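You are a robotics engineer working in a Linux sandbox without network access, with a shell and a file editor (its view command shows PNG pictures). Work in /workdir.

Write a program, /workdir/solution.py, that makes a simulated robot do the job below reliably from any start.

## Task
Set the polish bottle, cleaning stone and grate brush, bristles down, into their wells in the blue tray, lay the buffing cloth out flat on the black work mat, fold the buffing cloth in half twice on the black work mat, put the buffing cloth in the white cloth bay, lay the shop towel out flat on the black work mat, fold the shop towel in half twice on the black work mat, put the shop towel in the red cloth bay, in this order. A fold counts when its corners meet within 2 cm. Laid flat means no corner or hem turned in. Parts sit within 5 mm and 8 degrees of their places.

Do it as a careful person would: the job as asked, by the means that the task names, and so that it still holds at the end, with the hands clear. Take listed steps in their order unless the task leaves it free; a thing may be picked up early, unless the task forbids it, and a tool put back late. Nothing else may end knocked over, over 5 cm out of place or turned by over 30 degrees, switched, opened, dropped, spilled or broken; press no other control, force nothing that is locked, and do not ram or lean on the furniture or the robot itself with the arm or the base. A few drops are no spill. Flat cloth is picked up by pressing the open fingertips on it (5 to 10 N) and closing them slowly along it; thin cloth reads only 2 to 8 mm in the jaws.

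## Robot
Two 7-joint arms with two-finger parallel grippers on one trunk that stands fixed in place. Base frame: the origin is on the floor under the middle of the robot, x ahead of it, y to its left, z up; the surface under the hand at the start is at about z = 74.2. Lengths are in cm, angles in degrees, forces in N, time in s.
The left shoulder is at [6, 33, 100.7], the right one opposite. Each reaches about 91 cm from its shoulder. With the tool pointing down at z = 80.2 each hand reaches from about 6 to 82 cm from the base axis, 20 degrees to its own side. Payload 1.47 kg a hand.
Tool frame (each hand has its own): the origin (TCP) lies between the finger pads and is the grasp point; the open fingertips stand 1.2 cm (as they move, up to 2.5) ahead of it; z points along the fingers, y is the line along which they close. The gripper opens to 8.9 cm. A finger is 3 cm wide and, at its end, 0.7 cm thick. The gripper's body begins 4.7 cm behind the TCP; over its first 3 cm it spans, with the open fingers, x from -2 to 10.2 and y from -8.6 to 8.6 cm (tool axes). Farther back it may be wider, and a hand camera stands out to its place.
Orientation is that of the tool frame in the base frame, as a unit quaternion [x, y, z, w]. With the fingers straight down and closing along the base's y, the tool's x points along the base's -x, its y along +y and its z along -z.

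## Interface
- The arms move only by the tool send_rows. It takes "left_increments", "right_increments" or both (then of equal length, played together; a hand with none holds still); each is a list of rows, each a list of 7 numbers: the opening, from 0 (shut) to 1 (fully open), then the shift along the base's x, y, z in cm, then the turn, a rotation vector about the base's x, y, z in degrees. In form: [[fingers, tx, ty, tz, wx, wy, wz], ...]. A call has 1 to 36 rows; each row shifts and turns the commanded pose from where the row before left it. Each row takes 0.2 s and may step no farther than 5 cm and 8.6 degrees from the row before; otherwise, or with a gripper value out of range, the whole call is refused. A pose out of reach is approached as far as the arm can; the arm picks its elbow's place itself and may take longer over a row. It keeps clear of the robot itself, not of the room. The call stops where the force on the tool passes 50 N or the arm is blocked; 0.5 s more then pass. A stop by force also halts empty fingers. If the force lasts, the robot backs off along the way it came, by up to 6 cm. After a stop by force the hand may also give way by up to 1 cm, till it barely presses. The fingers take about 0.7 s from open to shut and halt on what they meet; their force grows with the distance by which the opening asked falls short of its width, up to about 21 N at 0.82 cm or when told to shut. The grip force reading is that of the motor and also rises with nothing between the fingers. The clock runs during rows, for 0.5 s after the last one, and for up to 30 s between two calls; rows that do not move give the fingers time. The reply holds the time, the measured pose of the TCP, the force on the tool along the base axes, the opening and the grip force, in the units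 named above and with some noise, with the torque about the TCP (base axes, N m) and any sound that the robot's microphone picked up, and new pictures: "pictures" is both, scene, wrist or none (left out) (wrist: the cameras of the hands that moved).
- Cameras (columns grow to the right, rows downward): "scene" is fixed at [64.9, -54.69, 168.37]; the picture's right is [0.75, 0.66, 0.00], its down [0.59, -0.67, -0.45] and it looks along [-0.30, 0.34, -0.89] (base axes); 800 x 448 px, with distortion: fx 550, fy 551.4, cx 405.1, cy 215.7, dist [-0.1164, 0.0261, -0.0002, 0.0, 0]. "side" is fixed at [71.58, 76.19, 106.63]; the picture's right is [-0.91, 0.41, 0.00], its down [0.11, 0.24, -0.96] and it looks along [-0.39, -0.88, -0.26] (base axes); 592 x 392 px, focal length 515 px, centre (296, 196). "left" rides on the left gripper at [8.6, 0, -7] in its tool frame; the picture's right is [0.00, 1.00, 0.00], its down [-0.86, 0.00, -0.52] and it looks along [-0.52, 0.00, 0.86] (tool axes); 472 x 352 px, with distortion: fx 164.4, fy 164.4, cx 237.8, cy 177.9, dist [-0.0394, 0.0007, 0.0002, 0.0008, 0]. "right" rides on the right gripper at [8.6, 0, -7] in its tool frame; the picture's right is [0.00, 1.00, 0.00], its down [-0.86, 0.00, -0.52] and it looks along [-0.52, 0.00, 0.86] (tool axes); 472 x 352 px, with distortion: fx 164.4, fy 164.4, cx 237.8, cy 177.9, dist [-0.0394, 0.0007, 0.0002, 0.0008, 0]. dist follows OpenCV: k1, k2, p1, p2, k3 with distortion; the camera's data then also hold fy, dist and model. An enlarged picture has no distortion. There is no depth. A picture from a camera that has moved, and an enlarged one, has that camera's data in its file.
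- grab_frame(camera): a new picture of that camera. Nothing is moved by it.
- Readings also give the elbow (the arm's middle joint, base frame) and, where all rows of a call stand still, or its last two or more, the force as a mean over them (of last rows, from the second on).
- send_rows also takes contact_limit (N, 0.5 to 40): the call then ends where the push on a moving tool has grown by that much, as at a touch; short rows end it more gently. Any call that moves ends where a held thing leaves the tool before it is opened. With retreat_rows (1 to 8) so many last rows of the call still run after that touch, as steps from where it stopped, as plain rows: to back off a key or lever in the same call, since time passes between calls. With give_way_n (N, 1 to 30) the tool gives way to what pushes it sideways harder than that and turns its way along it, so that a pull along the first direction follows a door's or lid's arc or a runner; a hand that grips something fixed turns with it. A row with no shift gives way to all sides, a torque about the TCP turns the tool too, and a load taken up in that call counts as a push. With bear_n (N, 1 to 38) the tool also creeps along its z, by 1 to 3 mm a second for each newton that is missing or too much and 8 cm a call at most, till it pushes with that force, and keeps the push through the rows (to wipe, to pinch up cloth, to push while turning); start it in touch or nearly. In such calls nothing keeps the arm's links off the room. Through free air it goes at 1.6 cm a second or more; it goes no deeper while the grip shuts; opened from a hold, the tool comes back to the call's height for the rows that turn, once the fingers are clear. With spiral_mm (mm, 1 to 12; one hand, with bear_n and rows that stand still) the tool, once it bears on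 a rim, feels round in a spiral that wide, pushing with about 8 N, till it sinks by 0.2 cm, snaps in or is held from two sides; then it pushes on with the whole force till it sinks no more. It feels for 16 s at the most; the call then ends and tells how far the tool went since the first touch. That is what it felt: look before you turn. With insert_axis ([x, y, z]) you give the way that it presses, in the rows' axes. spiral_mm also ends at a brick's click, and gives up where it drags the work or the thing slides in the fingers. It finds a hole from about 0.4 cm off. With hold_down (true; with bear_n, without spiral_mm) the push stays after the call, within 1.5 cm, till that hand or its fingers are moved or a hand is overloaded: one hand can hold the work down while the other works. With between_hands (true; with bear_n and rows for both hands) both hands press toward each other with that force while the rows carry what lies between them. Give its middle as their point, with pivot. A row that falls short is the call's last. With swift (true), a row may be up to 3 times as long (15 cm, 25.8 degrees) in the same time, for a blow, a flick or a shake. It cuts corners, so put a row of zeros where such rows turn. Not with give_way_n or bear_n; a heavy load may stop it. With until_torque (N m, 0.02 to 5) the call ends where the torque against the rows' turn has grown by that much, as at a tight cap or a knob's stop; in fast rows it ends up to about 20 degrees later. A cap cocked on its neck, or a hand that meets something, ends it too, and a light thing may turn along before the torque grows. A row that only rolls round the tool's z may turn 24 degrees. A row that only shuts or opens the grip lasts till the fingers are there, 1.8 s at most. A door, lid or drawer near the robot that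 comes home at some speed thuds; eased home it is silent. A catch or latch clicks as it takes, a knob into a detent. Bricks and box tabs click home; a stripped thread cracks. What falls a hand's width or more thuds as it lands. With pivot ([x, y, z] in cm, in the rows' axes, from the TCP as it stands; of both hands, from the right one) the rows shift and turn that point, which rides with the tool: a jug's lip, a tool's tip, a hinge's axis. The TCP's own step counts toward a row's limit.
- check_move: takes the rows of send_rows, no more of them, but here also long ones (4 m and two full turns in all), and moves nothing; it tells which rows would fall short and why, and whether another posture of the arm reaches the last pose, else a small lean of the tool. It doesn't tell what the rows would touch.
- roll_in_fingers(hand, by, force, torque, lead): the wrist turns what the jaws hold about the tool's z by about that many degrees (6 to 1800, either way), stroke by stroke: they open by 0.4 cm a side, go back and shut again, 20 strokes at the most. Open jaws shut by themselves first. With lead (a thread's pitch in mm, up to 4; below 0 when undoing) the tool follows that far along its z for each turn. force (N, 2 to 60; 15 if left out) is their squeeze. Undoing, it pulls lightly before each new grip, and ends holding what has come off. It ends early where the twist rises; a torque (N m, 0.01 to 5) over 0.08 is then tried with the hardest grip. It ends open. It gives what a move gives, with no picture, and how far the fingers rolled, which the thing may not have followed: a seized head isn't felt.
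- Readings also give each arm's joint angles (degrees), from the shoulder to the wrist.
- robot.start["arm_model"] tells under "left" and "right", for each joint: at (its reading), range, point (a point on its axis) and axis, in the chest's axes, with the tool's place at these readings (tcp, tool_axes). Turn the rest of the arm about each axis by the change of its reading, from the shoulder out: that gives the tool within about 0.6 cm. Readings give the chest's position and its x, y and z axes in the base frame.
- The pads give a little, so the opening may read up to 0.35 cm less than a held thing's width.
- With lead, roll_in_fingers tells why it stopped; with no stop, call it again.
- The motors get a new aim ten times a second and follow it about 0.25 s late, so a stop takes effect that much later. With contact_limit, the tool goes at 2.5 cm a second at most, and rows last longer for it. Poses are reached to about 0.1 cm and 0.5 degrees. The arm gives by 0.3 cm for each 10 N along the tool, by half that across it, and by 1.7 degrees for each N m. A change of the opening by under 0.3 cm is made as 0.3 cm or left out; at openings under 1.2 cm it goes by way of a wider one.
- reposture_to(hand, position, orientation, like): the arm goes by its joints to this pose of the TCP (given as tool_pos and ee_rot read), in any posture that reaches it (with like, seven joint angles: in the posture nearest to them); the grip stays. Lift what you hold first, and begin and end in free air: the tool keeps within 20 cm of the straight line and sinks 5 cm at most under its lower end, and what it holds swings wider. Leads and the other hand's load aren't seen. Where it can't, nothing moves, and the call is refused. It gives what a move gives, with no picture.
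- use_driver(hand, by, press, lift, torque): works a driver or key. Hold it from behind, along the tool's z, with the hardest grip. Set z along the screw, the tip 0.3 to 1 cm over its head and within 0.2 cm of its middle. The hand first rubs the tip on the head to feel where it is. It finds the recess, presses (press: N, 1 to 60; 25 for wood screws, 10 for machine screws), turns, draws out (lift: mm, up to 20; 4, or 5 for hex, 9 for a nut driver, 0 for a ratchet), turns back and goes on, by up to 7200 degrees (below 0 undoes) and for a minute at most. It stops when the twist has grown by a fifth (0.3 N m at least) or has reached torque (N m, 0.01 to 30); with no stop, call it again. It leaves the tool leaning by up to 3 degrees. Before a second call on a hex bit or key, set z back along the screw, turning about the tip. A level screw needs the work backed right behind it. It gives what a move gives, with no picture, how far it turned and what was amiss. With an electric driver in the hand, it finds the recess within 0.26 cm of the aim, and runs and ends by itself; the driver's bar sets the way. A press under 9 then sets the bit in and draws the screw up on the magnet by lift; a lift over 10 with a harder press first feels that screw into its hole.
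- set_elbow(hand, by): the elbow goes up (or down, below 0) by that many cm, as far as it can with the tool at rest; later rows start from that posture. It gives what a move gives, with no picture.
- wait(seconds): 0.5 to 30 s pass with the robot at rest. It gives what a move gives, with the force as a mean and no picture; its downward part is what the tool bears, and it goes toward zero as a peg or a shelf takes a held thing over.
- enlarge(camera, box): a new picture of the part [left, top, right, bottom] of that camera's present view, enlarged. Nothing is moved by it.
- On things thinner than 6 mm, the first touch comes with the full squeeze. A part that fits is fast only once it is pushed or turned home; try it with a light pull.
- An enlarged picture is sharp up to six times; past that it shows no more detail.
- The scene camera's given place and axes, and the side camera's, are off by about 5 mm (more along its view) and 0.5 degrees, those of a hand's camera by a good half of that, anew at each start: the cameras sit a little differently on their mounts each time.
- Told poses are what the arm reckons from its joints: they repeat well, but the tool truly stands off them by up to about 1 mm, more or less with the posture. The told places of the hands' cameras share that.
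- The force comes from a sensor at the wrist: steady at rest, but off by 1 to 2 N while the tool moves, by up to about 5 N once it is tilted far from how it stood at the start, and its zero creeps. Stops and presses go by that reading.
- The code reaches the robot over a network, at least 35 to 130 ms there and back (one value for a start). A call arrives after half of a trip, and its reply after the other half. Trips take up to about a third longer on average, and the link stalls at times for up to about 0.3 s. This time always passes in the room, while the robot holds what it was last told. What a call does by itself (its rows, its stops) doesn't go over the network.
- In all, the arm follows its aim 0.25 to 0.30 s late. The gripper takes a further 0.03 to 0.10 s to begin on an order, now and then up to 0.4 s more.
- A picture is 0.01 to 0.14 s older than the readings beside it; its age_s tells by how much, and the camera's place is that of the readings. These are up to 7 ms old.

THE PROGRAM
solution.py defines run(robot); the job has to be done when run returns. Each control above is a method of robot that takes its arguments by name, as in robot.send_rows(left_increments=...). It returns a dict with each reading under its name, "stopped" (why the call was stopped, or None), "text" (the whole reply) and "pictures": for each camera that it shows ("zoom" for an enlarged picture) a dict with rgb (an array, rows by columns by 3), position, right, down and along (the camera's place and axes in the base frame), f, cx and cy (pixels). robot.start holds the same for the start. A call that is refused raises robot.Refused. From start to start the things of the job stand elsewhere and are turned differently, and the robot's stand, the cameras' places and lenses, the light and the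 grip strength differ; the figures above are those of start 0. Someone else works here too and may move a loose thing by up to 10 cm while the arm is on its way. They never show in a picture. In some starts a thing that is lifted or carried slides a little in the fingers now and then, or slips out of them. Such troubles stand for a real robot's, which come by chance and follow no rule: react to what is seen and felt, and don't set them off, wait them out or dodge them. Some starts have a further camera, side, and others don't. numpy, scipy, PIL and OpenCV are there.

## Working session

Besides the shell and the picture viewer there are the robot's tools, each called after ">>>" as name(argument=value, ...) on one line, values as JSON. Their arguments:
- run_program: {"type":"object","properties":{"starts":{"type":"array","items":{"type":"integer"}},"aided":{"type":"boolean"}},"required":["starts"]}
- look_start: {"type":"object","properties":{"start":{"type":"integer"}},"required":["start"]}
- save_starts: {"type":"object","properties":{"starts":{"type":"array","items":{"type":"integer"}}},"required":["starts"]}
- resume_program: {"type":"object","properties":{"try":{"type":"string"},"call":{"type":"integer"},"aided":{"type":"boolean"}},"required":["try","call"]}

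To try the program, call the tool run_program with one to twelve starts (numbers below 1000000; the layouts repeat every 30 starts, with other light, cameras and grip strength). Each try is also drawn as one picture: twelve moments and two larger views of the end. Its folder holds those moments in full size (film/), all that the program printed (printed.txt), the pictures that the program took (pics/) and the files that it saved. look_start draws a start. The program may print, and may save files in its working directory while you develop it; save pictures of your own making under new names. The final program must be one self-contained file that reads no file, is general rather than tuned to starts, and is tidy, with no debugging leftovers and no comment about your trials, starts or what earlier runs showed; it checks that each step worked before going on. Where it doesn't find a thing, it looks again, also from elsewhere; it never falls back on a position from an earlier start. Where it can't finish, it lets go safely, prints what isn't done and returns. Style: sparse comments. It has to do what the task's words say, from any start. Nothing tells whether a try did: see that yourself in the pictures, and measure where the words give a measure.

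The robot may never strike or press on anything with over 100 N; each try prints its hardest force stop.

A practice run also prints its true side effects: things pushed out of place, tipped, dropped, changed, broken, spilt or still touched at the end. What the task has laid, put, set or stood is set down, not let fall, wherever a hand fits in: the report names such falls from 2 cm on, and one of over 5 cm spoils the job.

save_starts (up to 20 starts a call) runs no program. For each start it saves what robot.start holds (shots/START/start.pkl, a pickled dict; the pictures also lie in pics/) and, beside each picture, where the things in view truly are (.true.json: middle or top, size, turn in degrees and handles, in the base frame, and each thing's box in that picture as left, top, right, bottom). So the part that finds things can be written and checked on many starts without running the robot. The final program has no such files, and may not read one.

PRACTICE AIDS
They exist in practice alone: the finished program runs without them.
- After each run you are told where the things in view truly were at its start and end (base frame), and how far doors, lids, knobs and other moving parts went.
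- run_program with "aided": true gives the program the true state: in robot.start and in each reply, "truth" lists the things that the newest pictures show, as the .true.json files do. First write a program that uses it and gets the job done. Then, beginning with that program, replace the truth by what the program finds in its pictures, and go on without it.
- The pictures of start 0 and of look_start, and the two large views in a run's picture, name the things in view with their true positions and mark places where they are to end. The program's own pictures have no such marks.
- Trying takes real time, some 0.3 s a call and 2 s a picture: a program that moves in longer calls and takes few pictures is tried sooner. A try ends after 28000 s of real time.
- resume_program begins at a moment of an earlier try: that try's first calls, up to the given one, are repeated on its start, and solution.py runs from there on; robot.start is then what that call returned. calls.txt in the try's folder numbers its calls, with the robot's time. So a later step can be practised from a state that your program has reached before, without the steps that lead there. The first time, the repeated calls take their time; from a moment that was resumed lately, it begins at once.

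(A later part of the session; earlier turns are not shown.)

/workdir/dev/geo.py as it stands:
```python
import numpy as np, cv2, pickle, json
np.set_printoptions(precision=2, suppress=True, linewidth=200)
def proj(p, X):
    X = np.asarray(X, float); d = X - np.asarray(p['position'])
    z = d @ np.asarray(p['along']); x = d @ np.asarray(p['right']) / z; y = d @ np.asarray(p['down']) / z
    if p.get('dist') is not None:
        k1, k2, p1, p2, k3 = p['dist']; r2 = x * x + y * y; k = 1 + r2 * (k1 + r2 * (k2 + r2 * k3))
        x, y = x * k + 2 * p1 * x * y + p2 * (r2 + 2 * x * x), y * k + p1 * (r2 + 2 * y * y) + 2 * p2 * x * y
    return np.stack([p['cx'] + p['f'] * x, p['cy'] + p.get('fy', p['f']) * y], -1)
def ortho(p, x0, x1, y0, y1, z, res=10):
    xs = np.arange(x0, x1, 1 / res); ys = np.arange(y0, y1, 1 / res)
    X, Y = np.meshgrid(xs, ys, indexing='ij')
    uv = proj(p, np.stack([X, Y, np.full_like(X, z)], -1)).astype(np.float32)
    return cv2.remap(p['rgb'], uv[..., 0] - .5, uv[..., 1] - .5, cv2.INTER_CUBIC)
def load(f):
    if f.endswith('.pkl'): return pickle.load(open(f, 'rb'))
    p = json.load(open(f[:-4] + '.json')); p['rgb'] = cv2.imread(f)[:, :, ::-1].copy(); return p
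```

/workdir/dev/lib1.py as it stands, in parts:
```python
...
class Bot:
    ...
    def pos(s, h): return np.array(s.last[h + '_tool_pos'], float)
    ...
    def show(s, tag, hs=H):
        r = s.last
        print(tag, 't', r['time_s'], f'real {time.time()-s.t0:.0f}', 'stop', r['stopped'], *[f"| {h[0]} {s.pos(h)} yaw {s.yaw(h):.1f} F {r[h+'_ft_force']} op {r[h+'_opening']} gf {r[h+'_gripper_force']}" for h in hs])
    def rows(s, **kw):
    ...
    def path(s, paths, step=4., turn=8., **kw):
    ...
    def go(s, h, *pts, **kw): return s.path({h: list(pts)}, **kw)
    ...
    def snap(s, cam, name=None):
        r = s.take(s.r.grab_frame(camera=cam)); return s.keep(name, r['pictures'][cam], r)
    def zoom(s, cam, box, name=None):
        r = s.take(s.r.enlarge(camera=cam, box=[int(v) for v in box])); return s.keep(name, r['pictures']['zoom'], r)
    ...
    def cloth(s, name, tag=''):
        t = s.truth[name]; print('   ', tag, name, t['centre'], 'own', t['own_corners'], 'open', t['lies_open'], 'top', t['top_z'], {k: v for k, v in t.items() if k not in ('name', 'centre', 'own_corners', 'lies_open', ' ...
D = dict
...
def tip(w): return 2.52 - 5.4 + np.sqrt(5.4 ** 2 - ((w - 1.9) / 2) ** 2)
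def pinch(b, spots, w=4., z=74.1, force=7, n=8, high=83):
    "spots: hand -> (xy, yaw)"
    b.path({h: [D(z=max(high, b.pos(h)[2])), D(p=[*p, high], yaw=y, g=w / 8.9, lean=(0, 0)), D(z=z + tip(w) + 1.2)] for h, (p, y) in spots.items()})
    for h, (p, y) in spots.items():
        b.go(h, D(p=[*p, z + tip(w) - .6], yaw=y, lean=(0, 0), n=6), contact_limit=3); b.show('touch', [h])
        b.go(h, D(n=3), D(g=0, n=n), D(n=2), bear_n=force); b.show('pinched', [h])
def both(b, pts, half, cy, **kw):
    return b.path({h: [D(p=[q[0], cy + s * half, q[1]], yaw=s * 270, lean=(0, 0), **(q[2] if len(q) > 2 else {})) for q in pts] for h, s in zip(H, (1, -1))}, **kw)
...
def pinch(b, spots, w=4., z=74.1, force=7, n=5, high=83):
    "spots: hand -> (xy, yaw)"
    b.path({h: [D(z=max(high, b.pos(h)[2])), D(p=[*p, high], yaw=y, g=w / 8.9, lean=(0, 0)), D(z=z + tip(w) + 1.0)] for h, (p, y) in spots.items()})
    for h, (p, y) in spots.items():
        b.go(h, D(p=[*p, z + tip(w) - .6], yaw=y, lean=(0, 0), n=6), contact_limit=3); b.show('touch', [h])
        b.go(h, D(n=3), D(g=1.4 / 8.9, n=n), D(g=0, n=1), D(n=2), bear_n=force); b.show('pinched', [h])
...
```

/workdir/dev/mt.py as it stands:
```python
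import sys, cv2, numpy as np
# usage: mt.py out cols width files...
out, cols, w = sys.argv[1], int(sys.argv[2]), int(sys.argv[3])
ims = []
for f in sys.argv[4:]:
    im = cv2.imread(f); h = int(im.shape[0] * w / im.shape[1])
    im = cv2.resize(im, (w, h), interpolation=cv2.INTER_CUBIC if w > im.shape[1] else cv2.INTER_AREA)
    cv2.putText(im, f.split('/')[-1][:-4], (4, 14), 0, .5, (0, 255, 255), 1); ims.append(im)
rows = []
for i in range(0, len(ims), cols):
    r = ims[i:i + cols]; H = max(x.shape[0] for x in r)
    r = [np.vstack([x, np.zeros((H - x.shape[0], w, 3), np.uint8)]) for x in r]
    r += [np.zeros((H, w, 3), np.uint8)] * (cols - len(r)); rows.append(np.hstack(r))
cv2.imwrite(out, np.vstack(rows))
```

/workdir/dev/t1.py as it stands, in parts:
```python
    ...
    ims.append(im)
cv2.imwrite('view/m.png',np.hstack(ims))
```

>>> resume_program(try="runs/013_start8", call=46, aided=true)

```text
start 8: the program ran to its end; ended at 148 s after 54 calls; force stops 0; side effects: none; picture: runs/015_start8/film.png
truly, at the start (base frame, cm): polish bottle middle [54.2, -4.1, 80.1], turned 105.0 degrees; cleaning stone middle [52.4, -17.3, 76.3], turned -41.0 degrees; grate brush middle [35.8, -12.0, 76.1], turned 14.0 degrees; buffing cloth middle [37.0, 22.6, 74.6], its own corners [[26.5, 36.2, 74.1], [28.3, 9.6, 74.1], [46.9, 9.1, 74.1], [46.5, 35.3, 74.1]], 62% lying open; black work mat top [45.6, -11.1, 74.2], turned -90.0 degrees; white cloth bay top [36.6, -45.3, 74.3], turned -90.0 degrees; shop towel middle [62.3, 23.3, 74.9], its own corners [[54.3, 36.2, 74.1], [50.6, 10.3, 74.2], [72.7, 11.2, 74.1], [72.6, 36.9, 74.1]], 61% lying open; red cloth bay top [54.6, -45.3, 74.3], turned -90.0 degrees; care kit tray middle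 [45.6, -42.1, 75.5], turned -90.0 degrees
truly, at the end (base frame, cm): polish bottle middle [32.7, -32.6, 80.3], turned 105.0 degrees; cleaning stone middle [41.6, -32.6, 76.5], turned -89.0 degrees; grate brush middle [54.8, -32.6, 76.4], turned 90.0 degrees; buffing cloth middle [46.1, -10.4, 74.4], its own corners [[33.6, 4.0, 74.3], [32.0, -22.8, 74.3], [57.7, -24.0, 74.3], [58.0, 2.3, 74.4]], 89% lying open; black work mat top [45.6, -11.1, 74.2], turned -90.0 degrees; white cloth bay top [36.6, -45.3, 74.3], turned -90.0 degrees; shop towel middle [62.3, 23.3, 74.9], its own corners [[54.3, 36.2, 74.1], [50.6, 10.3, 74.2], [72.7, 11.2, 74.1], [72.6, 36.9, 74.1]], 61% lying open; red cloth bay top [54.6, -45.3, 74.3], turned -90.0 degrees; care kit tray middle [45.6, -42.1, 75.5], turned -90.0 degrees
2, 0.3, 0.1] op 0.0 gf 18.1 None
   [3] t 85.8 z 81.99 F [-0.1, 0.2, -0.1] op 2.99 gf 0.1 None
   [2.5, 2, 1.5, 1, 0.5, 0] t 87.8 z 81.99 F [-0.1, 0.3, -0.2] op 0.0 gf 17.8 None
   [0, 0] t 88.8 z 81.99 F [-0.2, 0.2, -0.2] op 0.0 gf 18.3 None
   [3] t 89.8 z 81.99 F [-0.1, 0.1, -0.3] op 2.99 gf 0.0 None
   [1.25] t 90.8 z 81.99 F [-0.1, 0.1, 0.0] op 1.2 gf 0.0 None
   [0] t 91.8 z 81.99 F [0.2, 0.2, -0.4] op 0.0 gf 18.4 None
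   [0.6] t 92.8 z 81.99 F [0.0, 0.3, -0.2] op 0.6 gf 0.1 None
   [0] t 93.8 z 81.99 F [0.1, 0.4, -0.3] op 0.0 gf 18.2 None
   [0.35] t 94.8 z 81.99 F [-0.3, 0.0, -0.3] op 0.39 gf 0.0 None
   [0] t 96.2 z 81.99 F [-0.2, 0.2, 0.0] op 0.0 gf 17.6 None
V1
   touch t 98.8 z 76.78 F [0.3, 0.5, 0.6] op 2.99 gf 0.1 stopped in row 5 (left hand): the force on the tool changed 
   shut t 101.4 z 76.73 F [-1.7, 0.9, 6.4] op 0.0 gf 17.9 None
   again t 102.2 z 76.73 F [-1.6, 1.1, 6.7] op 0.0 gf 17.4 None
   up t 103.1 z 76.92 F [0.4, 0.2, -0.3] op 0.0 gf 18.2 stopped in row 1 (left hand): the held thing left the tool; 
V2
   touch t 108.9 z 76.78 F [-0.3, 0.5, 0.5] op 2.99 gf 0.0 stopped in row 5 (left hand): the force on the tool changed 
   half t 110.7 z 76.82 F [-2.1, 0.8, 5.7] op 1.56 gf 2.8 None
   shut t 111.9 z 76.77 F [-0.3, 0.5, 4.8] op 0.21 gf 22.1 None
   up t 112.7 z 76.96 F [0.2, 0.3, -0.4] op 0.21 gf 21.7 None
V3
   touch t 119.4 z 76.81 F [-0.1, 1.2, 0.6] op 2.99 gf 0.3 stopped in row 5 (left hand): the force on the tool changed 
   half t 121.6 z 76.81 F [-0.1, 1.0, 6.4] op 1.48 gf 1.3 None
   unload t 122.4 z 76.81 F [0.9, -0.7, 2.7] op 1.43 gf 0.7 None
   shut t 123.8 z 76.75 F [0.2, 1.0, 3.7] op 0.21 gf 22.0 None
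   up t 124.6 z 77.07 F [0.2, 0.2, -0.4] op 0.21 gf 21.4 None
V4
   touch t 130.6 z 76.8 F [-0.5, 0.7, 0.2] op 2.99 gf 0.0 stopped in row 5 (left hand): the force on the tool changed 
   shut t 134.2 z 76.75 F [-1.2, 0.2, 5.7] op 0.21 gf 21.8 None
   up t 135.0 z 76.76 F [0.0, -0.7, 1.9] op 0.21 gf 21.6 None
   .6 t 136.3 z 76.79 F [-0.8, -0.8, 2.6] op 0.52 gf 0.0 None
   shut t 137.3 z 76.77 F [0.4, -1.3, 2.9] op 0.21 gf 21.4 None
V5
   touch t 142.9 z 76.78 F [-0.2, 0.6, 0.4] op 2.99 gf 0.0 stopped in row 5 (left hand): the force on the tool changed 
   shut t 144.1 z 76.79 F [0.3, 0.3, -0.1] op 0.21 gf 21.9 None
   up t 144.9 z 77.32 F [0.1, 0.3, -0.1] op 0.21 gf 21.7 None
     buffing cloth [46.1, -10.4, 74.4] own [[33.6, 4.0, 74.3], [32.0, -22.8, 74.3], [57.7, -24.0, 74.3], [58.0, 2.3, 74.4]] open 0.89 top 75.6 {}
```

```bash
cd /workdir; python3 - <<'EOF'
import json,os,pickle,numpy as np
for n in range(30):
    T={t['name']:t for f in os.listdir(f'shots/{n}/pics') if f.endswith('true.json') for t in json.load(open(f'shots/{n}/pics/'+f))['things']}
    s=json.load(open(f'shots/{n}/pics/000_scene.json'))
    side=os.path.exists(f'shots/{n}/pics/000_side.json') and np.round(json.load(open(f'shots/{n}/pics/000_side.json'))['position']).tolist()
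    m=np.array(T['black work mat']['top'][:2])
    f=lambda k:(np.array(T[k]['own_corners'])[:,:2]-m).round().astype(int).tolist() if k in T else None
    print(n,m,'sc',np.round(s['position']).astype(int).tolist(),'side',side,f('buffing cloth'),f('shop towel'))
EOF
```

```text
0 [ 40.6 -11.1] sc [65, -55, 168] side [72.0, 76.0, 107.0] [[-21, 51], [-20, 25], [-1, 24], [-1, 50]] [[14, 52], [5, 27], [27, 24], [32, 49]]
1 [40.6 -1.1] sc [42, 146, 179] side [18.0, 87.0, 128.0] [[-21, 46], [-20, 19], [-1, 18], [0, 44]] [[5, 52], [2, 26], [24, 28], [23, 53]]
2 [45.6  3.9] sc [80, 61, 157] side [17.0, 97.0, 108.0] [[-21, 52], [-20, 26], [-1, 24], [0, 50]] [[10, 50], [9, 23], [31, 27], [28, 52]]
3 [55.6 -1.1] sc [84, 76, 191] side [55.0, 94.0, 107.0] [[-19, 47], [-17, 21], [1, 20], [1, 46]] [[7, 50], [9, 23], [30, 29], [24, 54]]
4 [ 50.6 -11.1] sc [67, 56, 157] side [13.0, 109.0, 136.0] [[-21, 49], [-19, 23], [0, 23], [-1, 49]] [[8, 46], [4, 21], [26, 21], [26, 47]]
5 [40.6 -6.1] sc [75, 37, 166] side [76.0, 77.0, 112.0] [[-21, 48], [-19, 22], [0, 21], [-1, 48]] [[8, 45], [8, 19], [30, 23], [26, 48]]
6 [ 40.6 -11.1] sc [46, 97, 165] side [17.0, 82.0, 112.0] [[-22, 48], [-20, 21], [-1, 21], [-2, 47]] [[6, 46], [4, 20], [26, 21], [25, 47]]
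7 [ 50.6 -11.1] sc [83, 63, 138] side [12.0, 75.0, 123.0] [[-19, 47], [-17, 21], [1, 20], [1, 46]] [[11, 53], [3, 28], [25, 25], [29, 51]]
8 [ 45.6 -11.1] sc [45, 74, 136] side [8.0, 150.0, 142.0] [[-19, 47], [-17, 21], [1, 20], [1, 46]] [[9, 47], [5, 21], [27, 22], [27, 48]]
9 [45.6  3.9] sc [21, 116, 158] side [77.0, 83.0, 130.0] [[-21, 49], [-20, 22], [-1, 22], [-1, 48]] [[6, 46], [7, 19], [28, 24], [23, 50]]
10 [50.6 -1.1] sc [63, 58, 166] side [84.0, 115.0, 142.0] [[-21, 47], [-20, 21], [-1, 20], [-1, 46]] [[5, 49], [3, 23], [25, 25], [23, 50]]
11 [55.6 -1.1] sc [49, 80, 144] side [-9.0, 113.0, 124.0] [[-19, 47], [-17, 21], [1, 20], [1, 46]] [[8, 47], [3, 21], [25, 20], [26, 46]]
12 [50.6 -1.1] sc [86, -39, 166] side [23.0, 92.0, 110.0] [[-22, 51], [-20, 25], [-1, 24], [-1, 50]] [[4, 47], [6, 21], [28, 26], [22, 52]]
13 [ 50.6 -11.1] sc [61, 71, 139] side [58.0, 147.0, 157.0] [[-22, 49], [-20, 22], [-1, 22], [-1, 48]] [[6, 49], [3, 23], [25, 25], [24, 51]]
14 [50.6 -6.1] sc [82, 66, 142] side [70.0, 156.0, 142.0] [[-19, 47], [-17, 21], [1, 20], [1, 46]] [[9, 52], [4, 26], [27, 26], [27, 52]]
15 [45.6 -1.1] sc [82, 77, 187] side [31.0, 90.0, 122.0] [[-21, 47], [-19, 21], [0, 21], [-1, 47]] [[14, 51], [4, 26], [26, 22], [32, 47]]
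16 [40.6 -1.1] sc [-14, 45, 163] side [16.0, 123.0, 134.0] [[-22, 47], [-19, 20], [0, 21], [-2, 47]] [[11, 51], [1, 27], [23, 22], [29, 48]]
17 [ 50.6 -11.1] sc [80, 52, 155] side [26.0, 82.0, 110.0] [[-21, 49], [-19, 23], [0, 23], [-1, 49]] [[7, 46], [3, 21], [25, 21], [25, 47]]
18 [50.6 -1.1] sc [85, -40, 169] side [85.0, 75.0, 129.0] [[-19, 47], [-17, 21], [1, 20], [1, 46]] [[9, 50], [7, 24], [29, 27], [27, 52]]
19 [40.6 -6.1] sc [24, 107, 158] side [65.0, 80.0, 120.0] [[-19, 47], [-17, 21], [1, 20], [1, 46]] [[8, 48], [3, 23], [25, 23], [26, 48]]
20 [ 40.6 -11.1] sc [8, 99, 159] side [64.0, 114.0, 117.0] [[-22, 53], [-19, 26], [-2, 26], [-2, 52]] [[12, 50], [0, 27], [21, 21], [29, 45]]
21 [50.6 -1.1] sc [84, 66, 146] side [2.0, 82.0, 118.0] [[-19, 47], [-17, 21], [1, 20], [1, 46]] [[10, 49], [7, 23], [29, 25], [28, 50]]
22 [ 50.6 -11.1] sc [87, 47, 155] side [33.0, 84.0, 109.0] [[-19, 47], [-17, 21], [1, 20], [1, 46]] [[12, 51], [6, 26], [28, 24], [30, 50]]
23 [50.6 -1.1] sc [56, 68, 157] side [8.0, 121.0, 119.0] [[-22, 49], [-19, 23], [-1, 23], [-2, 49]] [[10, 48], [8, 22], [30, 24], [28, 50]]
24 [45.6 -1.1] sc [72, 77, 192] side [25.0, 91.0, 119.0] [[-22, 47], [-19, 20], [-1, 20], [-1, 46]] [[8, 50], [1, 24], [23, 22], [26, 48]]
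25 [55.6 -1.1] sc [87, -38, 168] side [-14.0, 112.0, 115.0] [[-19, 47], [-17, 21], [1, 20], [1, 46]] [[8, 50], [5, 24], [27, 26], [26, 51]]
26 [40.6 -1.1] sc [12, 70, 153] side [70.0, 85.0, 113.0] [[-22, 53], [-20, 26], [-1, 26], [-1, 52]] [[11, 52], [3, 26], [25, 24], [29, 50]]
27 [40.6 -6.1] sc [72, 43, 164] side [10.0, 80.0, 128.0] [[-22, 46], [-20, 20], [-1, 19], [-1, 45]] [[6, 50], [3, 24], [25, 26], [24, 52]]
28 [ 50.6 -11.1] sc [71, 63, 146] side [-2.0, 65.0, 129.0] [[-22, 47], [-20, 21], [-1, 20], [-1, 46]] [[14, 49], [1, 26], [22, 18], [31, 42]]
29 [ 40.6 -11.1] sc [30, 70, 143] side [53.0, 149.0, 150.0] [[-21, 48], [-19, 23], [0, 22], [-1, 48]] [[5, 50], [5, 23], [27, 27], [23, 53]]
```

```bash
cd /workdir; python3 - <<'EOF'
import sys; sys.path.insert(0,'dev')
from geo import *
ims=[]
for n in (7,13,14,21,22,28,4,17,2):
    p=load(f'shots/{n}/pics/000_scene.png')
    T={t['name']:t for t in json.load(open(f'shots/{n}/pics/000_scene.true.json'))['things']}
    m=T['black work mat']['top']
    o=ortho(p,m[0]-26,m[0]+36,m[1]+15,m[1]+57,74.3,res=8).transpose(1,0,2)[::-1]
    o=np.ascontiguousarray(o); cv2.putText(o,str(n),(4,16),0,.6,(255,255,0),2); ims.append(o)
cv2.imwrite('view/m.png',np.vstack([np.hstack(ims[i:i+3]) for i in (0,3,6)])[:,:,::-1])
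EOF
```

```text
(no output)
```

View /workdir/view/m.png

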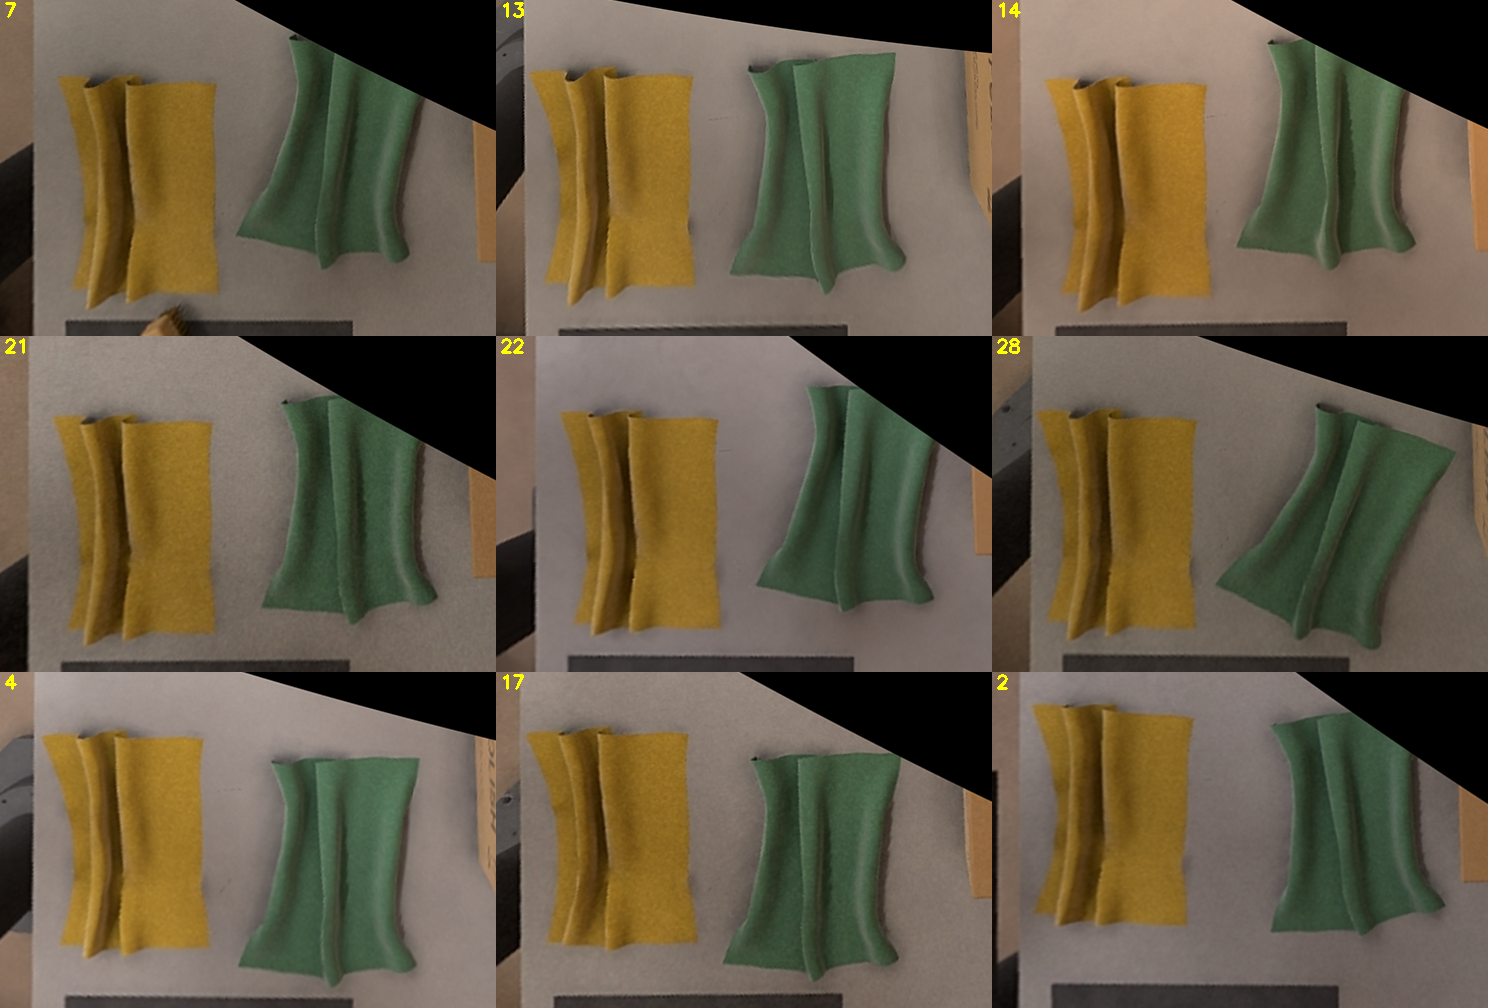

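```bash
cd /workdir; python3 - <<'EOF'
s=open('dev/lib1.py').read()
i=s.index('def pinch(b, spots')
s=s[:i]+'''def both(b, pts, half, cy, yaws=(270, -270), **kw):
    return b.path({h: [D(p=[q[0], cy + s * half, q[1]], yaw=y, lean=(0, 0), **(q[2] if len(q) > 2 else {})) for q in pts] for h, s, y in zip(H, (1, -1), yaws)}, **kw)
ZB = [100, 60, 372, 260]
def shut(b, h):
    for k in range(3):
        b.rows(**{h + '_increments': [[0] * 7]})
        if b.last[h + '_gripper_force'] > 12: return
        print('weak', b.last[h + '_opening'], b.last[h + '_gripper_force'])
        b.rows(**{h + '_increments': [[(b.last[h + '_opening'] + .4) / 8.9] + [0] * 6]})
def plough(b, spots, w=3.8, z=74.2, thick=.1, force=5, share=1., n=4, high=81, mid=1.55, lean0=None, zoom=False):
    "spots: hand -> (inner pad xy, unit vector to the outer finger, yaw)"
    tilt = np.degrees(thick / (w + .7)); P = {}
    for h, (inner, out, yaw) in spots.items():
        out = np.array(out, float); lean = -out * tilt + (lean0[h] if lean0 else 0)
        P[h] = (np.array(inner) + out * w / 2 - lean * np.pi / 180 * tip(w), out, yaw, lean)
    b.path({h: [D(z=max(high, b.pos(h)[2])), D(p=[*c, high], yaw=yaw, g=w / 8.9, lean=lean), D(z=z + thick + tip(w) + .8)] for h, (c, out, yaw, lean) in P.items()})
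    for h, (c, out, yaw, lean) in P.items():
        b.go(h, D(p=[*c, z + tip(w) - .6], yaw=yaw, lean=lean, n=6), contact_limit=3)
        if zoom: b.zoom(h, ZB)
        k = -(share - .5) * np.r_[out, 0]
        b.go(h, D(n=2), D(g=mid / 8.9, d=k * (w - mid), n=n), bear_n=force)
        if zoom: b.zoom(h, ZB)
        shut(b, h); b.show('pinched', [h])
        if zoom: b.zoom(h, ZB)
'''
s=s.replace("'stop', r['stopped'],","'stop', r['stopped'] and r['stopped'][28:60],")
open('dev/lib1.py','w').write(s)
EOF
cat > dev/e11.py <<'EOF'
def run(robot):
    b = Bot(robot); N = 'buffing cloth'; b.snap('left')
    c = np.array(b.truth[N]['own_corners'])[:, :2]; Y = (180, -180)
    b.path({h: [D(z=92)] for h in H}); both(b, [(40, 92)], 13, -10, Y)
    plough(b, {'left': (c[0] + [1.2, -2.0], (0, 1), 180), 'right': (c[1] + [1.2, 2.6], (0, -1), -180)}, w=3.4, zoom=True, high=88)
    P0 = {h: b.pos(h) for h in H}
    b.path({h: [D(d=[4, 0, 10])] for h in H}); b.show('up'); b.zoom('left', ZB); b.cloth(N)
    b.path({h: [D(p=P0[h] + [0, 0, 3]), D(p=P0[h] + [-1, 0, .5])] for h in H}, step=2); b.show('down'); b.zoom('left', ZB); b.zoom('right', ZB)
    b.path({h: [D(d=[0, s * 1.6, 0], g=4 / 8.9, n=3)] for h, s in zip(H, (1, -1))}); b.zoom('left', ZB); b.zoom('right', ZB); b.cloth(N)
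    b.path({h: [D(d=[0, 0, 5])] for h in H}); b.zoom('left', ZB); b.zoom('right', ZB); b.cloth(N)
EOF
cat dev/lib1.py dev/e11.py > solution.py
```

```text
(no output)
```

>>> resume_program(try="runs/013_start8", call=46, aided=true)

```text
start 8: the program ran to its end; ended at 116 s after 31 calls; force stops 0; side effects: none; picture: runs/016_start8/film.png
truly, at the start (base frame, cm): polish bottle middle [54.2, -4.1, 80.1], turned 105.0 degrees; cleaning stone middle [52.4, -17.3, 76.3], turned -41.0 degrees; grate brush middle [35.8, -12.0, 76.1], turned 14.0 degrees; buffing cloth middle [37.0, 22.6, 74.6], its own corners [[26.5, 36.2, 74.1], [28.3, 9.6, 74.1], [46.9, 9.1, 74.1], [46.5, 35.3, 74.1]], 62% lying open; black work mat top [45.6, -11.1, 74.2], turned -90.0 degrees; white cloth bay top [36.6, -45.3, 74.3], turned -90.0 degrees; shop towel middle [62.3, 23.3, 74.9], its own corners [[54.3, 36.2, 74.1], [50.6, 10.3, 74.2], [72.7, 11.2, 74.1], [72.6, 36.9, 74.1]], 61% lying open; red cloth bay top [54.6, -45.3, 74.3], turned -90.0 degrees; care kit tray middle [45.6, -42.1, 75.5], turned -90.0 degrees
truly, at the end (base frame, cm): polish bottle middle [32.7, -32.6, 80.3], turned 104.0 degrees; cleaning stone middle [41.6, -32.6, 76.5], turned -89.0 degrees; grate brush middle [54.8, -32.6, 76.4], turned 90.0 degrees; buffing cloth middle [45.8, -10.4, 74.3], its own corners [[31.6, 3.6, 74.3], [31.7, -23.1, 74.3], [58.0, -24.2, 74.3], [58.2, 2.5, 74.3]], 96% lying open; black work mat top [45.6, -11.1, 74.2], turned -90.0 degrees; white cloth bay top [36.6, -45.3, 74.3], turned -90.0 degrees; shop towel middle [62.3, 23.3, 74.9], its own corners [[54.3, 36.2, 74.1], [50.6, 10.3, 74.2], [72.7, 11.2, 74.1], [72.6, 36.9, 74.1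]], 61% lying open; red cloth bay top [54.6, -45.3, 74.3], turned -90.0 degrees; care kit tray middle [45.6, -42.1, 75.5], turned -90.0 degrees
weak 0.0 0.9
pinched t 98.2 real 36 stop None | l [32.87  2.85 76.76] yaw 180.0 F [-0.5, 1.9, 4.5] op 0.0 gf 18.4
weak 0.08 1.0
pinched t 109.8 real 69 stop None | r [ 32.83 -22.31  76.82] yaw -179.9 F [0.2, -0.1, -0.1] op 0.0 gf 17.9
up t 111.8 real 72 stop None | l [36.83  2.81 86.72] yaw 180.0 F [0.3, 0.4, -0.6] op 0.0 gf 17.9 | r [ 36.75 -22.28  86.54] yaw -179.9 F [0.4, -0.1, 0.0] op 0.0 gf 17.8
     buffing cloth [45.8, -10.4, 74.3] own [[31.6, 3.6, 74.3], [31.7, -23.1, 74.3], [58.0, -24.2, 74.3], [58.2, 2.5, 74.3]] open 0.96 top 75.6 {}
down t 113.7 real 74 stop None | l [31.8   2.82 77.3 ] yaw 179.9 F [-0.3, 0.2, -0.3] op 0.0 gf 18.2 | r [ 31.84 -22.37  77.33] yaw -179.9 F [0.3, -0.2, 0.0] op 0.0 gf 17.6
     buffing cloth [45.8, -10.4, 74.3] own [[31.6, 3.6, 74.3], [31.7, -23.1, 74.3], [58.0, -24.2, 74.3], [58.2, 2.5, 74.3]] open 0.96 top 75.6 {}
     buffing cloth [45.8, -10.4, 74.3] own [[31.6, 3.6, 74.3], [31.7, -23.1, 74.3], [58.0, -24.2, 74.3], [58.2, 2.5, 74.3]] open 0.96 top 75.6 {}
```

```bash
cd /workdir; d=$(ls -d runs/* | tail -1); python3 dev/mt.py view/m.png 4 400 $d/pics/*zoom.png
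```

```text
(no output)
```

View /workdir/view/m.png

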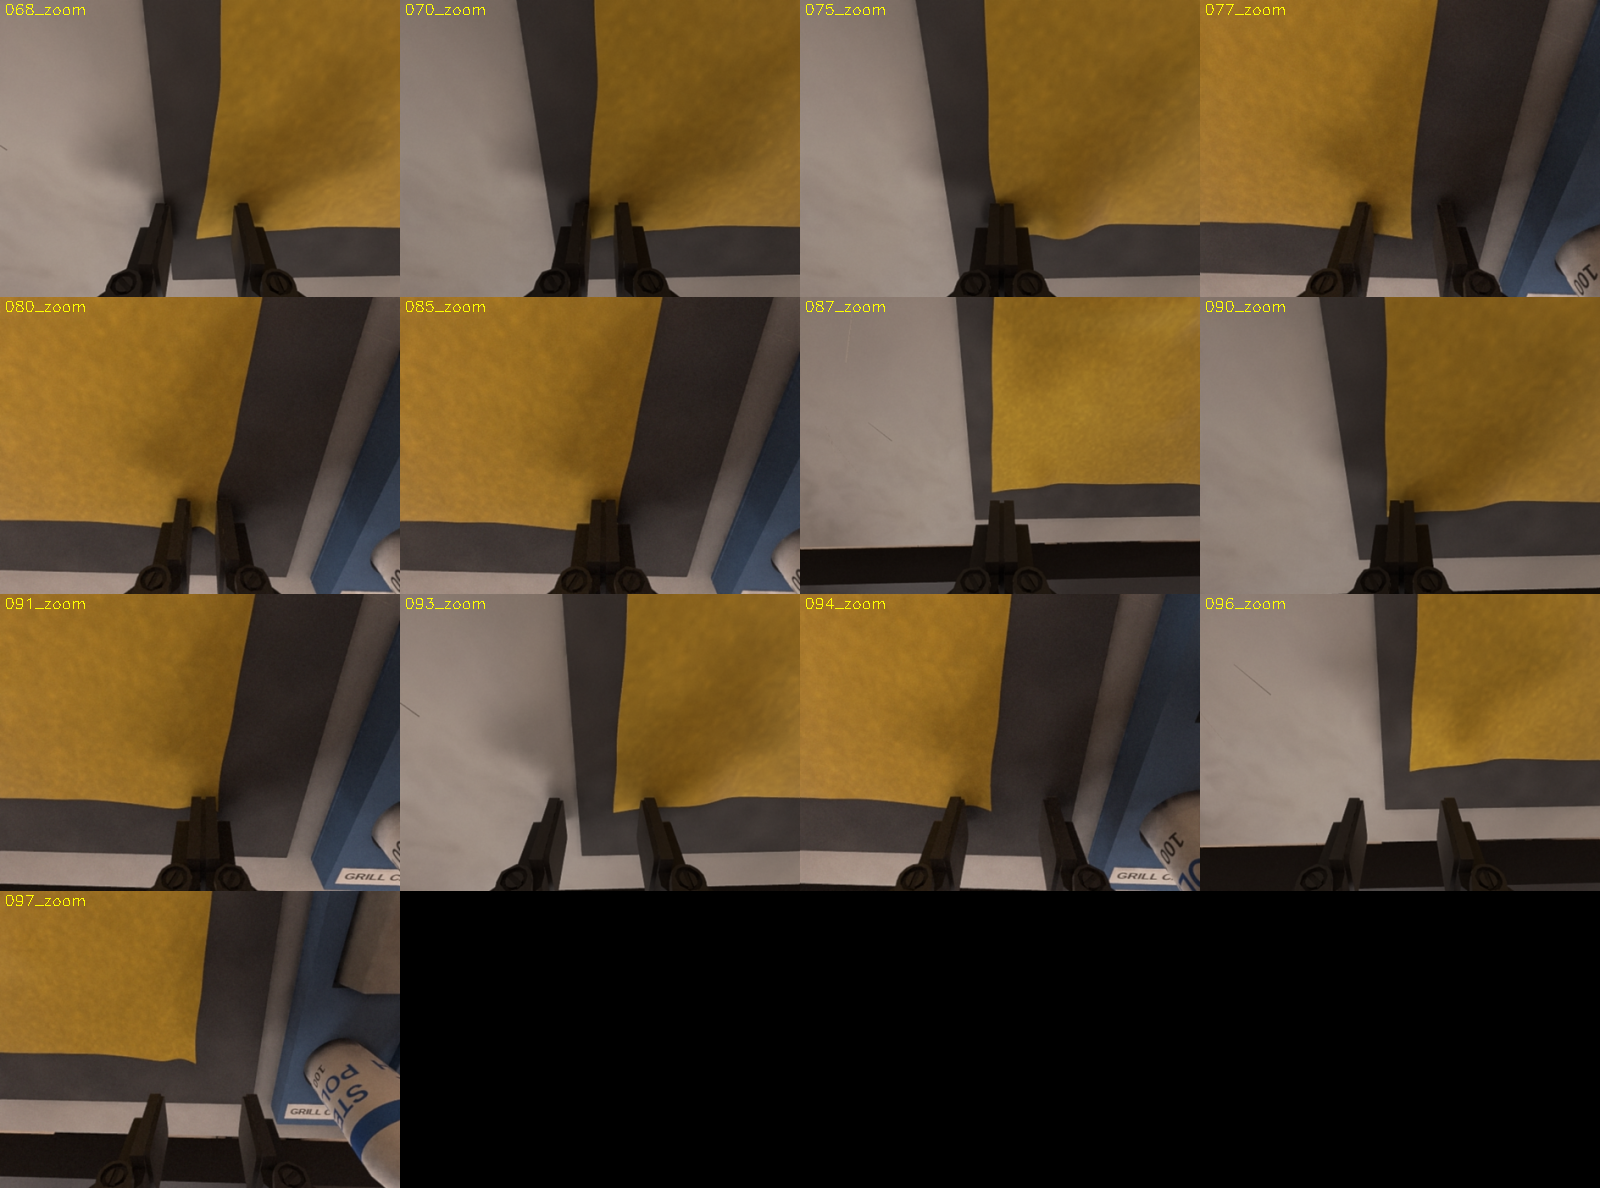

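```bash
cd /workdir; cat > dev/e12.py <<'EOF'
def run(robot):
    b = Bot(robot); N = 'buffing cloth'; b.snap('left')
    c = np.array(b.truth[N]['own_corners'])[:, :2]; Y = (180, -180); SS = list(zip(H, (1, -1)))
    b.path({h: [D(z=92)] for h in H}); both(b, [(40, 92)], 13, -10, Y)
    plough(b, {'left': (c[0] + [1.2, -4.6], (0, 1), 180), 'right': (c[1] + [1.2, 4.6], (0, -1), -180)}, w=3.5, high=88, thick=0, share=.5, mid=1.3, n=6, z=74.3)
    P0 = {h: b.pos(h) for h in H}; b.zoom('left', ZB)
    b.path({h: [D(d=[4, s * 1.3, 10])] for h, s in SS}); b.show('up'); b.zoom('left', ZB); b.zoom('right', ZB); b.cloth(N)
    b.path({h: [D(p=P0[h] + [-1, s * 1.3, 2])] for h, s in SS}, step=2); b.show('low'); b.zoom('left', ZB)
    b.path({h: [D(p=P0[h] + [-1, s * -.3, .05], n=4)] for h, s in SS}, step=2); b.show('down'); b.zoom('left', ZB); b.zoom('right', ZB); b.cloth(N)
    b.path({h: [D(g=3.7 / 8.9, n=6)] for h, s in SS}, bear_n=3); b.show('open'); b.zoom('left', ZB); b.zoom('right', ZB); b.cloth(N)
    b.path({h: [D(d=[0, 0, 5])] for h in H}); b.zoom('left', ZB); b.zoom('right', ZB); b.cloth(N)
EOF
cat dev/lib1.py dev/e12.py > solution.py; cat > dev/zm.sh <<'EOF'
cd /workdir; d=$(ls -d runs/* | tail -1); python3 dev/mt.py view/m.png ${1:-4} ${2:-360} $(ls $d/pics/*.png | grep -E "${3:-zoom}")
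EOF
```

```text
(no output)
```

>>> resume_program(try="runs/013_start8", call=46, aided=true)

```text
start 8: the program ran to its end; ended at 119 s after 27 calls; force stops 0; side effects: none; picture: runs/017_start8/film.png
truly, at the start (base frame, cm): polish bottle middle [54.2, -4.1, 80.1], turned 105.0 degrees; cleaning stone middle [52.4, -17.3, 76.3], turned -41.0 degrees; grate brush middle [35.8, -12.0, 76.1], turned 14.0 degrees; buffing cloth middle [37.0, 22.6, 74.6], its own corners [[26.5, 36.2, 74.1], [28.3, 9.6, 74.1], [46.9, 9.1, 74.1], [46.5, 35.3, 74.1]], 62% lying open; black work mat top [45.6, -11.1, 74.2], turned -90.0 degrees; white cloth bay top [36.6, -45.3, 74.3], turned -90.0 degrees; shop towel middle [62.3, 23.3, 74.9], its own corners [[54.3, 36.2, 74.1], [50.6, 10.3, 74.2], [72.7, 11.2, 74.1], [72.6, 36.9, 74.1]], 61% lying open; red cloth bay top [54.6, -45.3, 74.3], turned -90.0 degrees; care kit tray middle [45.6, -42.1, 75.5], turned -90.0 degrees
truly, at the end (base frame, cm): polish bottle middle [32.7, -32.6, 80.3], turned 105.0 degrees; cleaning stone middle [41.6, -32.6, 76.5], turned -89.0 degrees; grate brush middle [54.8, -32.6, 76.4], turned 90.0 degrees; buffing cloth middle [45.0, -8.1, 74.6], its own corners [[30.2, 3.5, 74.3], [30.9, -16.0, 74.3], [56.7, -23.4, 74.3], [57.9, 3.2, 74.3]], 83% lying open; black work mat top [45.6, -11.1, 74.2], turned -90.0 degrees; white cloth bay top [36.6, -45.3, 74.3], turned -90.0 degrees; shop towel middle [62.3, 23.3, 74.9], its own corners [[54.3, 36.2, 74.1], [50.6, 10.3, 74.2], [72.7, 11.2, 74.1], [72.6, 36.9, 74.1]], 61% lying open; red cloth bay top [54.6, -45.3, 74.3], turned -90.0 degrees; care kit tray middle [45.6, -42.1, 75.5], turned -90.0 degrees
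weak 0.47 2.4
pinched t 99.9 real 33 stop None | l [32.97  1.14 76.84] yaw 180.1 F [0.2, 0.4, 0.0] op 0.21 gf 22.1
pinched t 105.3 real 44 stop None | r [ 32.79 -21.13  76.75] yaw -180.1 F [-0.3, 0.9, 4.5] op 0.0 gf 17.4
up t 106.6 real 47 stop None | l [36.86  2.47 86.8 ] yaw 180.1 F [-0.2, 0.2, -0.2] op 0.21 gf 21.8 | r [ 36.73 -22.42  86.59] yaw -180.1 F [0.2, 0.0, 0.0] op 0.0 gf 17.5
     buffing cloth [46.2, -8.2, 76.4] own [[35.3, 2.7, 82.9], [30.9, -16.0, 74.3], [57.2, -24.1, 74.3], [58.2, 2.7, 74.3]] open 0.8 top 85.4 {}
low t 108.3 real 51 stop None | l [32.03  2.39 78.89] yaw 180.1 F [0.3, 0.5, 0.2] op 0.21 gf 22.0 | r [ 31.72 -22.47  78.76] yaw -180.1 F [0.5, -0.3, -0.1] op 0.0 gf 17.9
down t 109.8 real 54 stop None | l [32.03  0.91 76.88] yaw 180.1 F [0.2, 0.7, 0.4] op 0.21 gf 21.9 | r [ 31.87 -20.84  76.77] yaw -180.1 F [0.2, -0.1, 0.0] op 0.0 gf 18.0
     buffing cloth [45.0, -8.0, 74.6] own [[30.4, 2.3, 74.3], [30.9, -16.0, 74.3], [56.7, -23.4, 74.3], [57.9, 3.2, 74.3]] open 0.81 top 76.7 {}
open t 117.5 real 67 stop None | l [31.95  0.86 76.78] yaw 180.2 F [-0.1, 0.1, 1.1] op 3.64 gf 0.0 | r [ 31.88 -20.81  76.63] yaw -180.0 F [0.3, -1.1, 2.0] op 3.72 gf 0.2
     buffing cloth [45.0, -8.1, 74.6] own [[30.2, 3.5, 74.2], [30.9, -16.0, 74.3], [56.7, -23.4, 74.3], [57.9, 3.2, 74.3]] open 0.83 top 76.9 {}
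     buffing cloth [45.0, -8.1, 74.6] own [[30.2, 3.5, 74.3], [30.9, -16.0, 74.3], [56.7, -23.4, 74.3], [57.9, 3.2, 74.3]] open 0.83 top 76.8 {}
```

```bash
sh /workdir/dev/zm.sh
```

```text
(no output)
```

View /workdir/view/m.png

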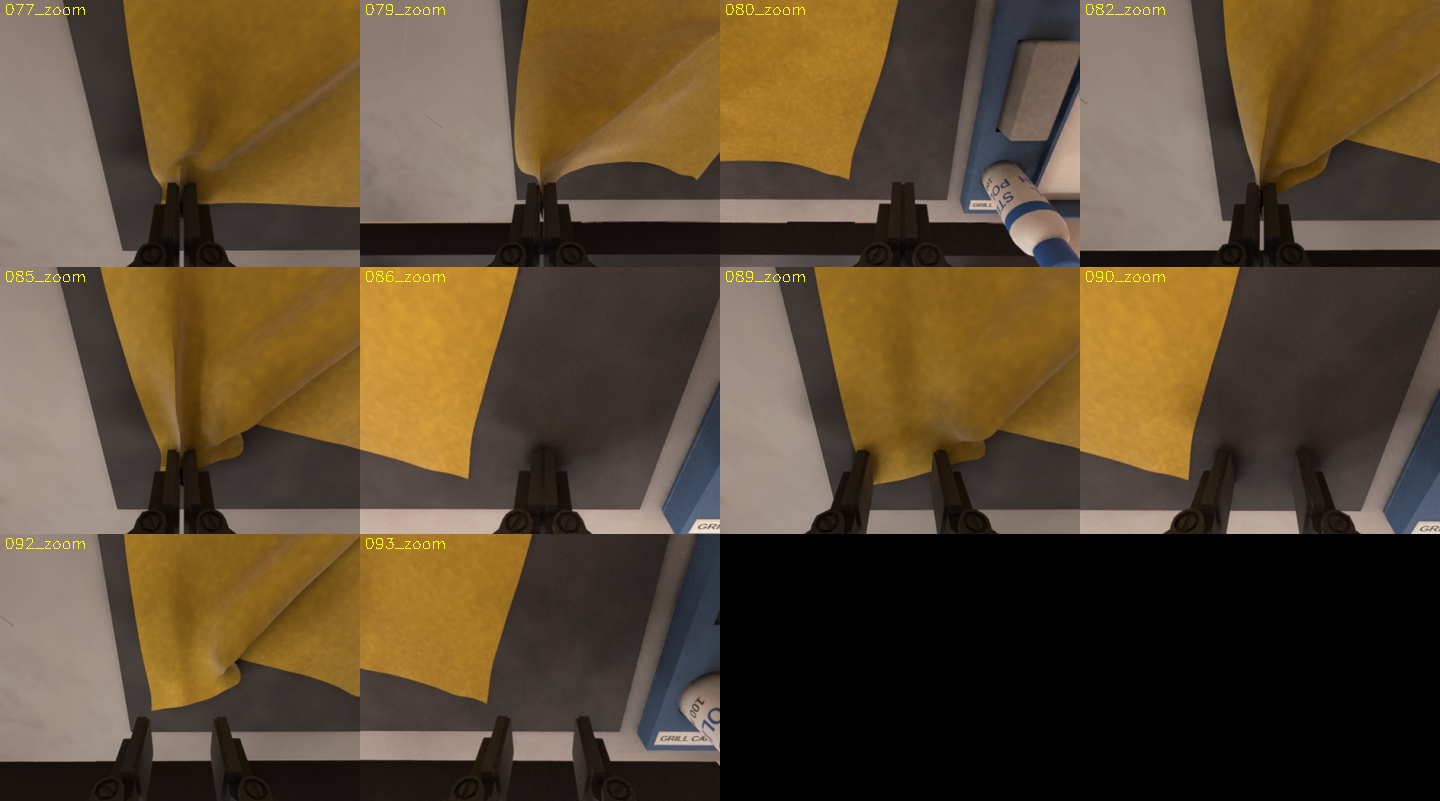

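```bash
cd /workdir; cat >> dev/lib1.py <<'EOF'
SS = list(zip(H, (1, -1)))
def pinch(b, spots, w=3.5, z=74.3, force=6, share=1., n=6, high=81, mid=1.3, lean0=None, tilt=0):
    "spots: hand -> (inner pad xy, unit vector to the outer finger, yaw)"
    P = {}
    for h, (inner, out, yaw) in spots.items():
        out = np.array(out, float); lean = -out * tilt + (np.array(lean0[h]) if lean0 else 0)
        P[h] = (np.array(inner) + out * w / 2, out, yaw, lean)
    b.path({h: [D(z=max(high, b.pos(h)[2])), D(p=[*c, high], yaw=yaw, g=w / 8.9, lean=lean), D(z=z + tip(w) + .8), D(z=z + tip(w) + .05, n=2)] for h, (c, out, yaw, lean) in P.items()})
    b.path({h: [D(n=3), D(g=mid / 8.9, d=-(share - .5) * np.r_[out, 0] * (w - mid), n=n)] for h, (c, out, yaw, lean) in P.items()}, bear_n=force); b.show('half', list(P))
    b.path({h: [D(g=0)] for h in P})
    for h in P:
        if b.last[h + '_gripper_force'] < 12: print('weak0', b.last[h + '_opening'], b.last[h + '_gripper_force']); shut(b, h)
    b.show('pinched', list(P))
EOF
cat > dev/e13.py <<'EOF'
def run(robot):
    b = Bot(robot); N = 'buffing cloth'; Y = (180, -180); mx, my = 45.6, -11.1
    b.path({h: [D(z=96)] for h in H}); both(b, [(42, 96)], 13, 22, Y); b.snap('left'); b.cloth(N)
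    c = np.array(b.truth[N]['own_corners'])[:, :2]; u = (c[3] - c[2]) / np.linalg.norm(c[3] - c[2]); o = np.array([u[1], -u[0]]); a = np.degrees(np.arctan2(-u[0], u[1]))
    pinch(b, {'left': (c[3] - 4.6 * u - 1.2 * o, u, 180 + a), 'right': (c[2] + 4.6 * u - 1.2 * o, -u, -180 + a)}, z=74.1); b.zoom('left', ZB); b.zoom('right', ZB)
    half = np.linalg.norm(b.pos('left') - b.pos('right')) / 2; cy = (b.pos('left') + b.pos('right'))[1] / 2; print(half)
    both(b, [(43, 86), (35, 104.5)], half, cy, Y); b.show('up'); b.zoom('left', ZB); b.snap('left'); b.cloth(N)
    both(b, [(31.5, 104.5), (31.5, 104.5, D(n=3))], half, my, Y); b.show('carried'); b.snap('scene'); b.cloth(N)
    both(b, [(31.5, 102.5), (36, 96), (51, 82.5), (57, 78.6)], half, my, Y, step=2); b.show('laid'); b.zoom('left', ZB); b.cloth(N)
    both(b, [(57.5, 76.9, D(n=4))], half - .6, my, Y, step=2); b.show('landed'); b.zoom('left', ZB); b.zoom('right', ZB); b.cloth(N)
    b.path({h: [D(n=1), D(g=3.7 / 8.9, d=[0, s * (.6 + 1.7), 0], n=6)] for h, s in SS}, bear_n=3); b.show('open'); b.zoom('left', ZB); b.zoom('right', ZB); b.cloth(N)
    b.path({h: [D(d=[0, 0, 3])] for h in H}); both(b, [(54, 94)], 13, my, Y); b.snap('left'); b.snap('right'); b.cloth(N)
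EOF
cat dev/lib1.py dev/e13.py > solution.py
```

```text
(no output)
```

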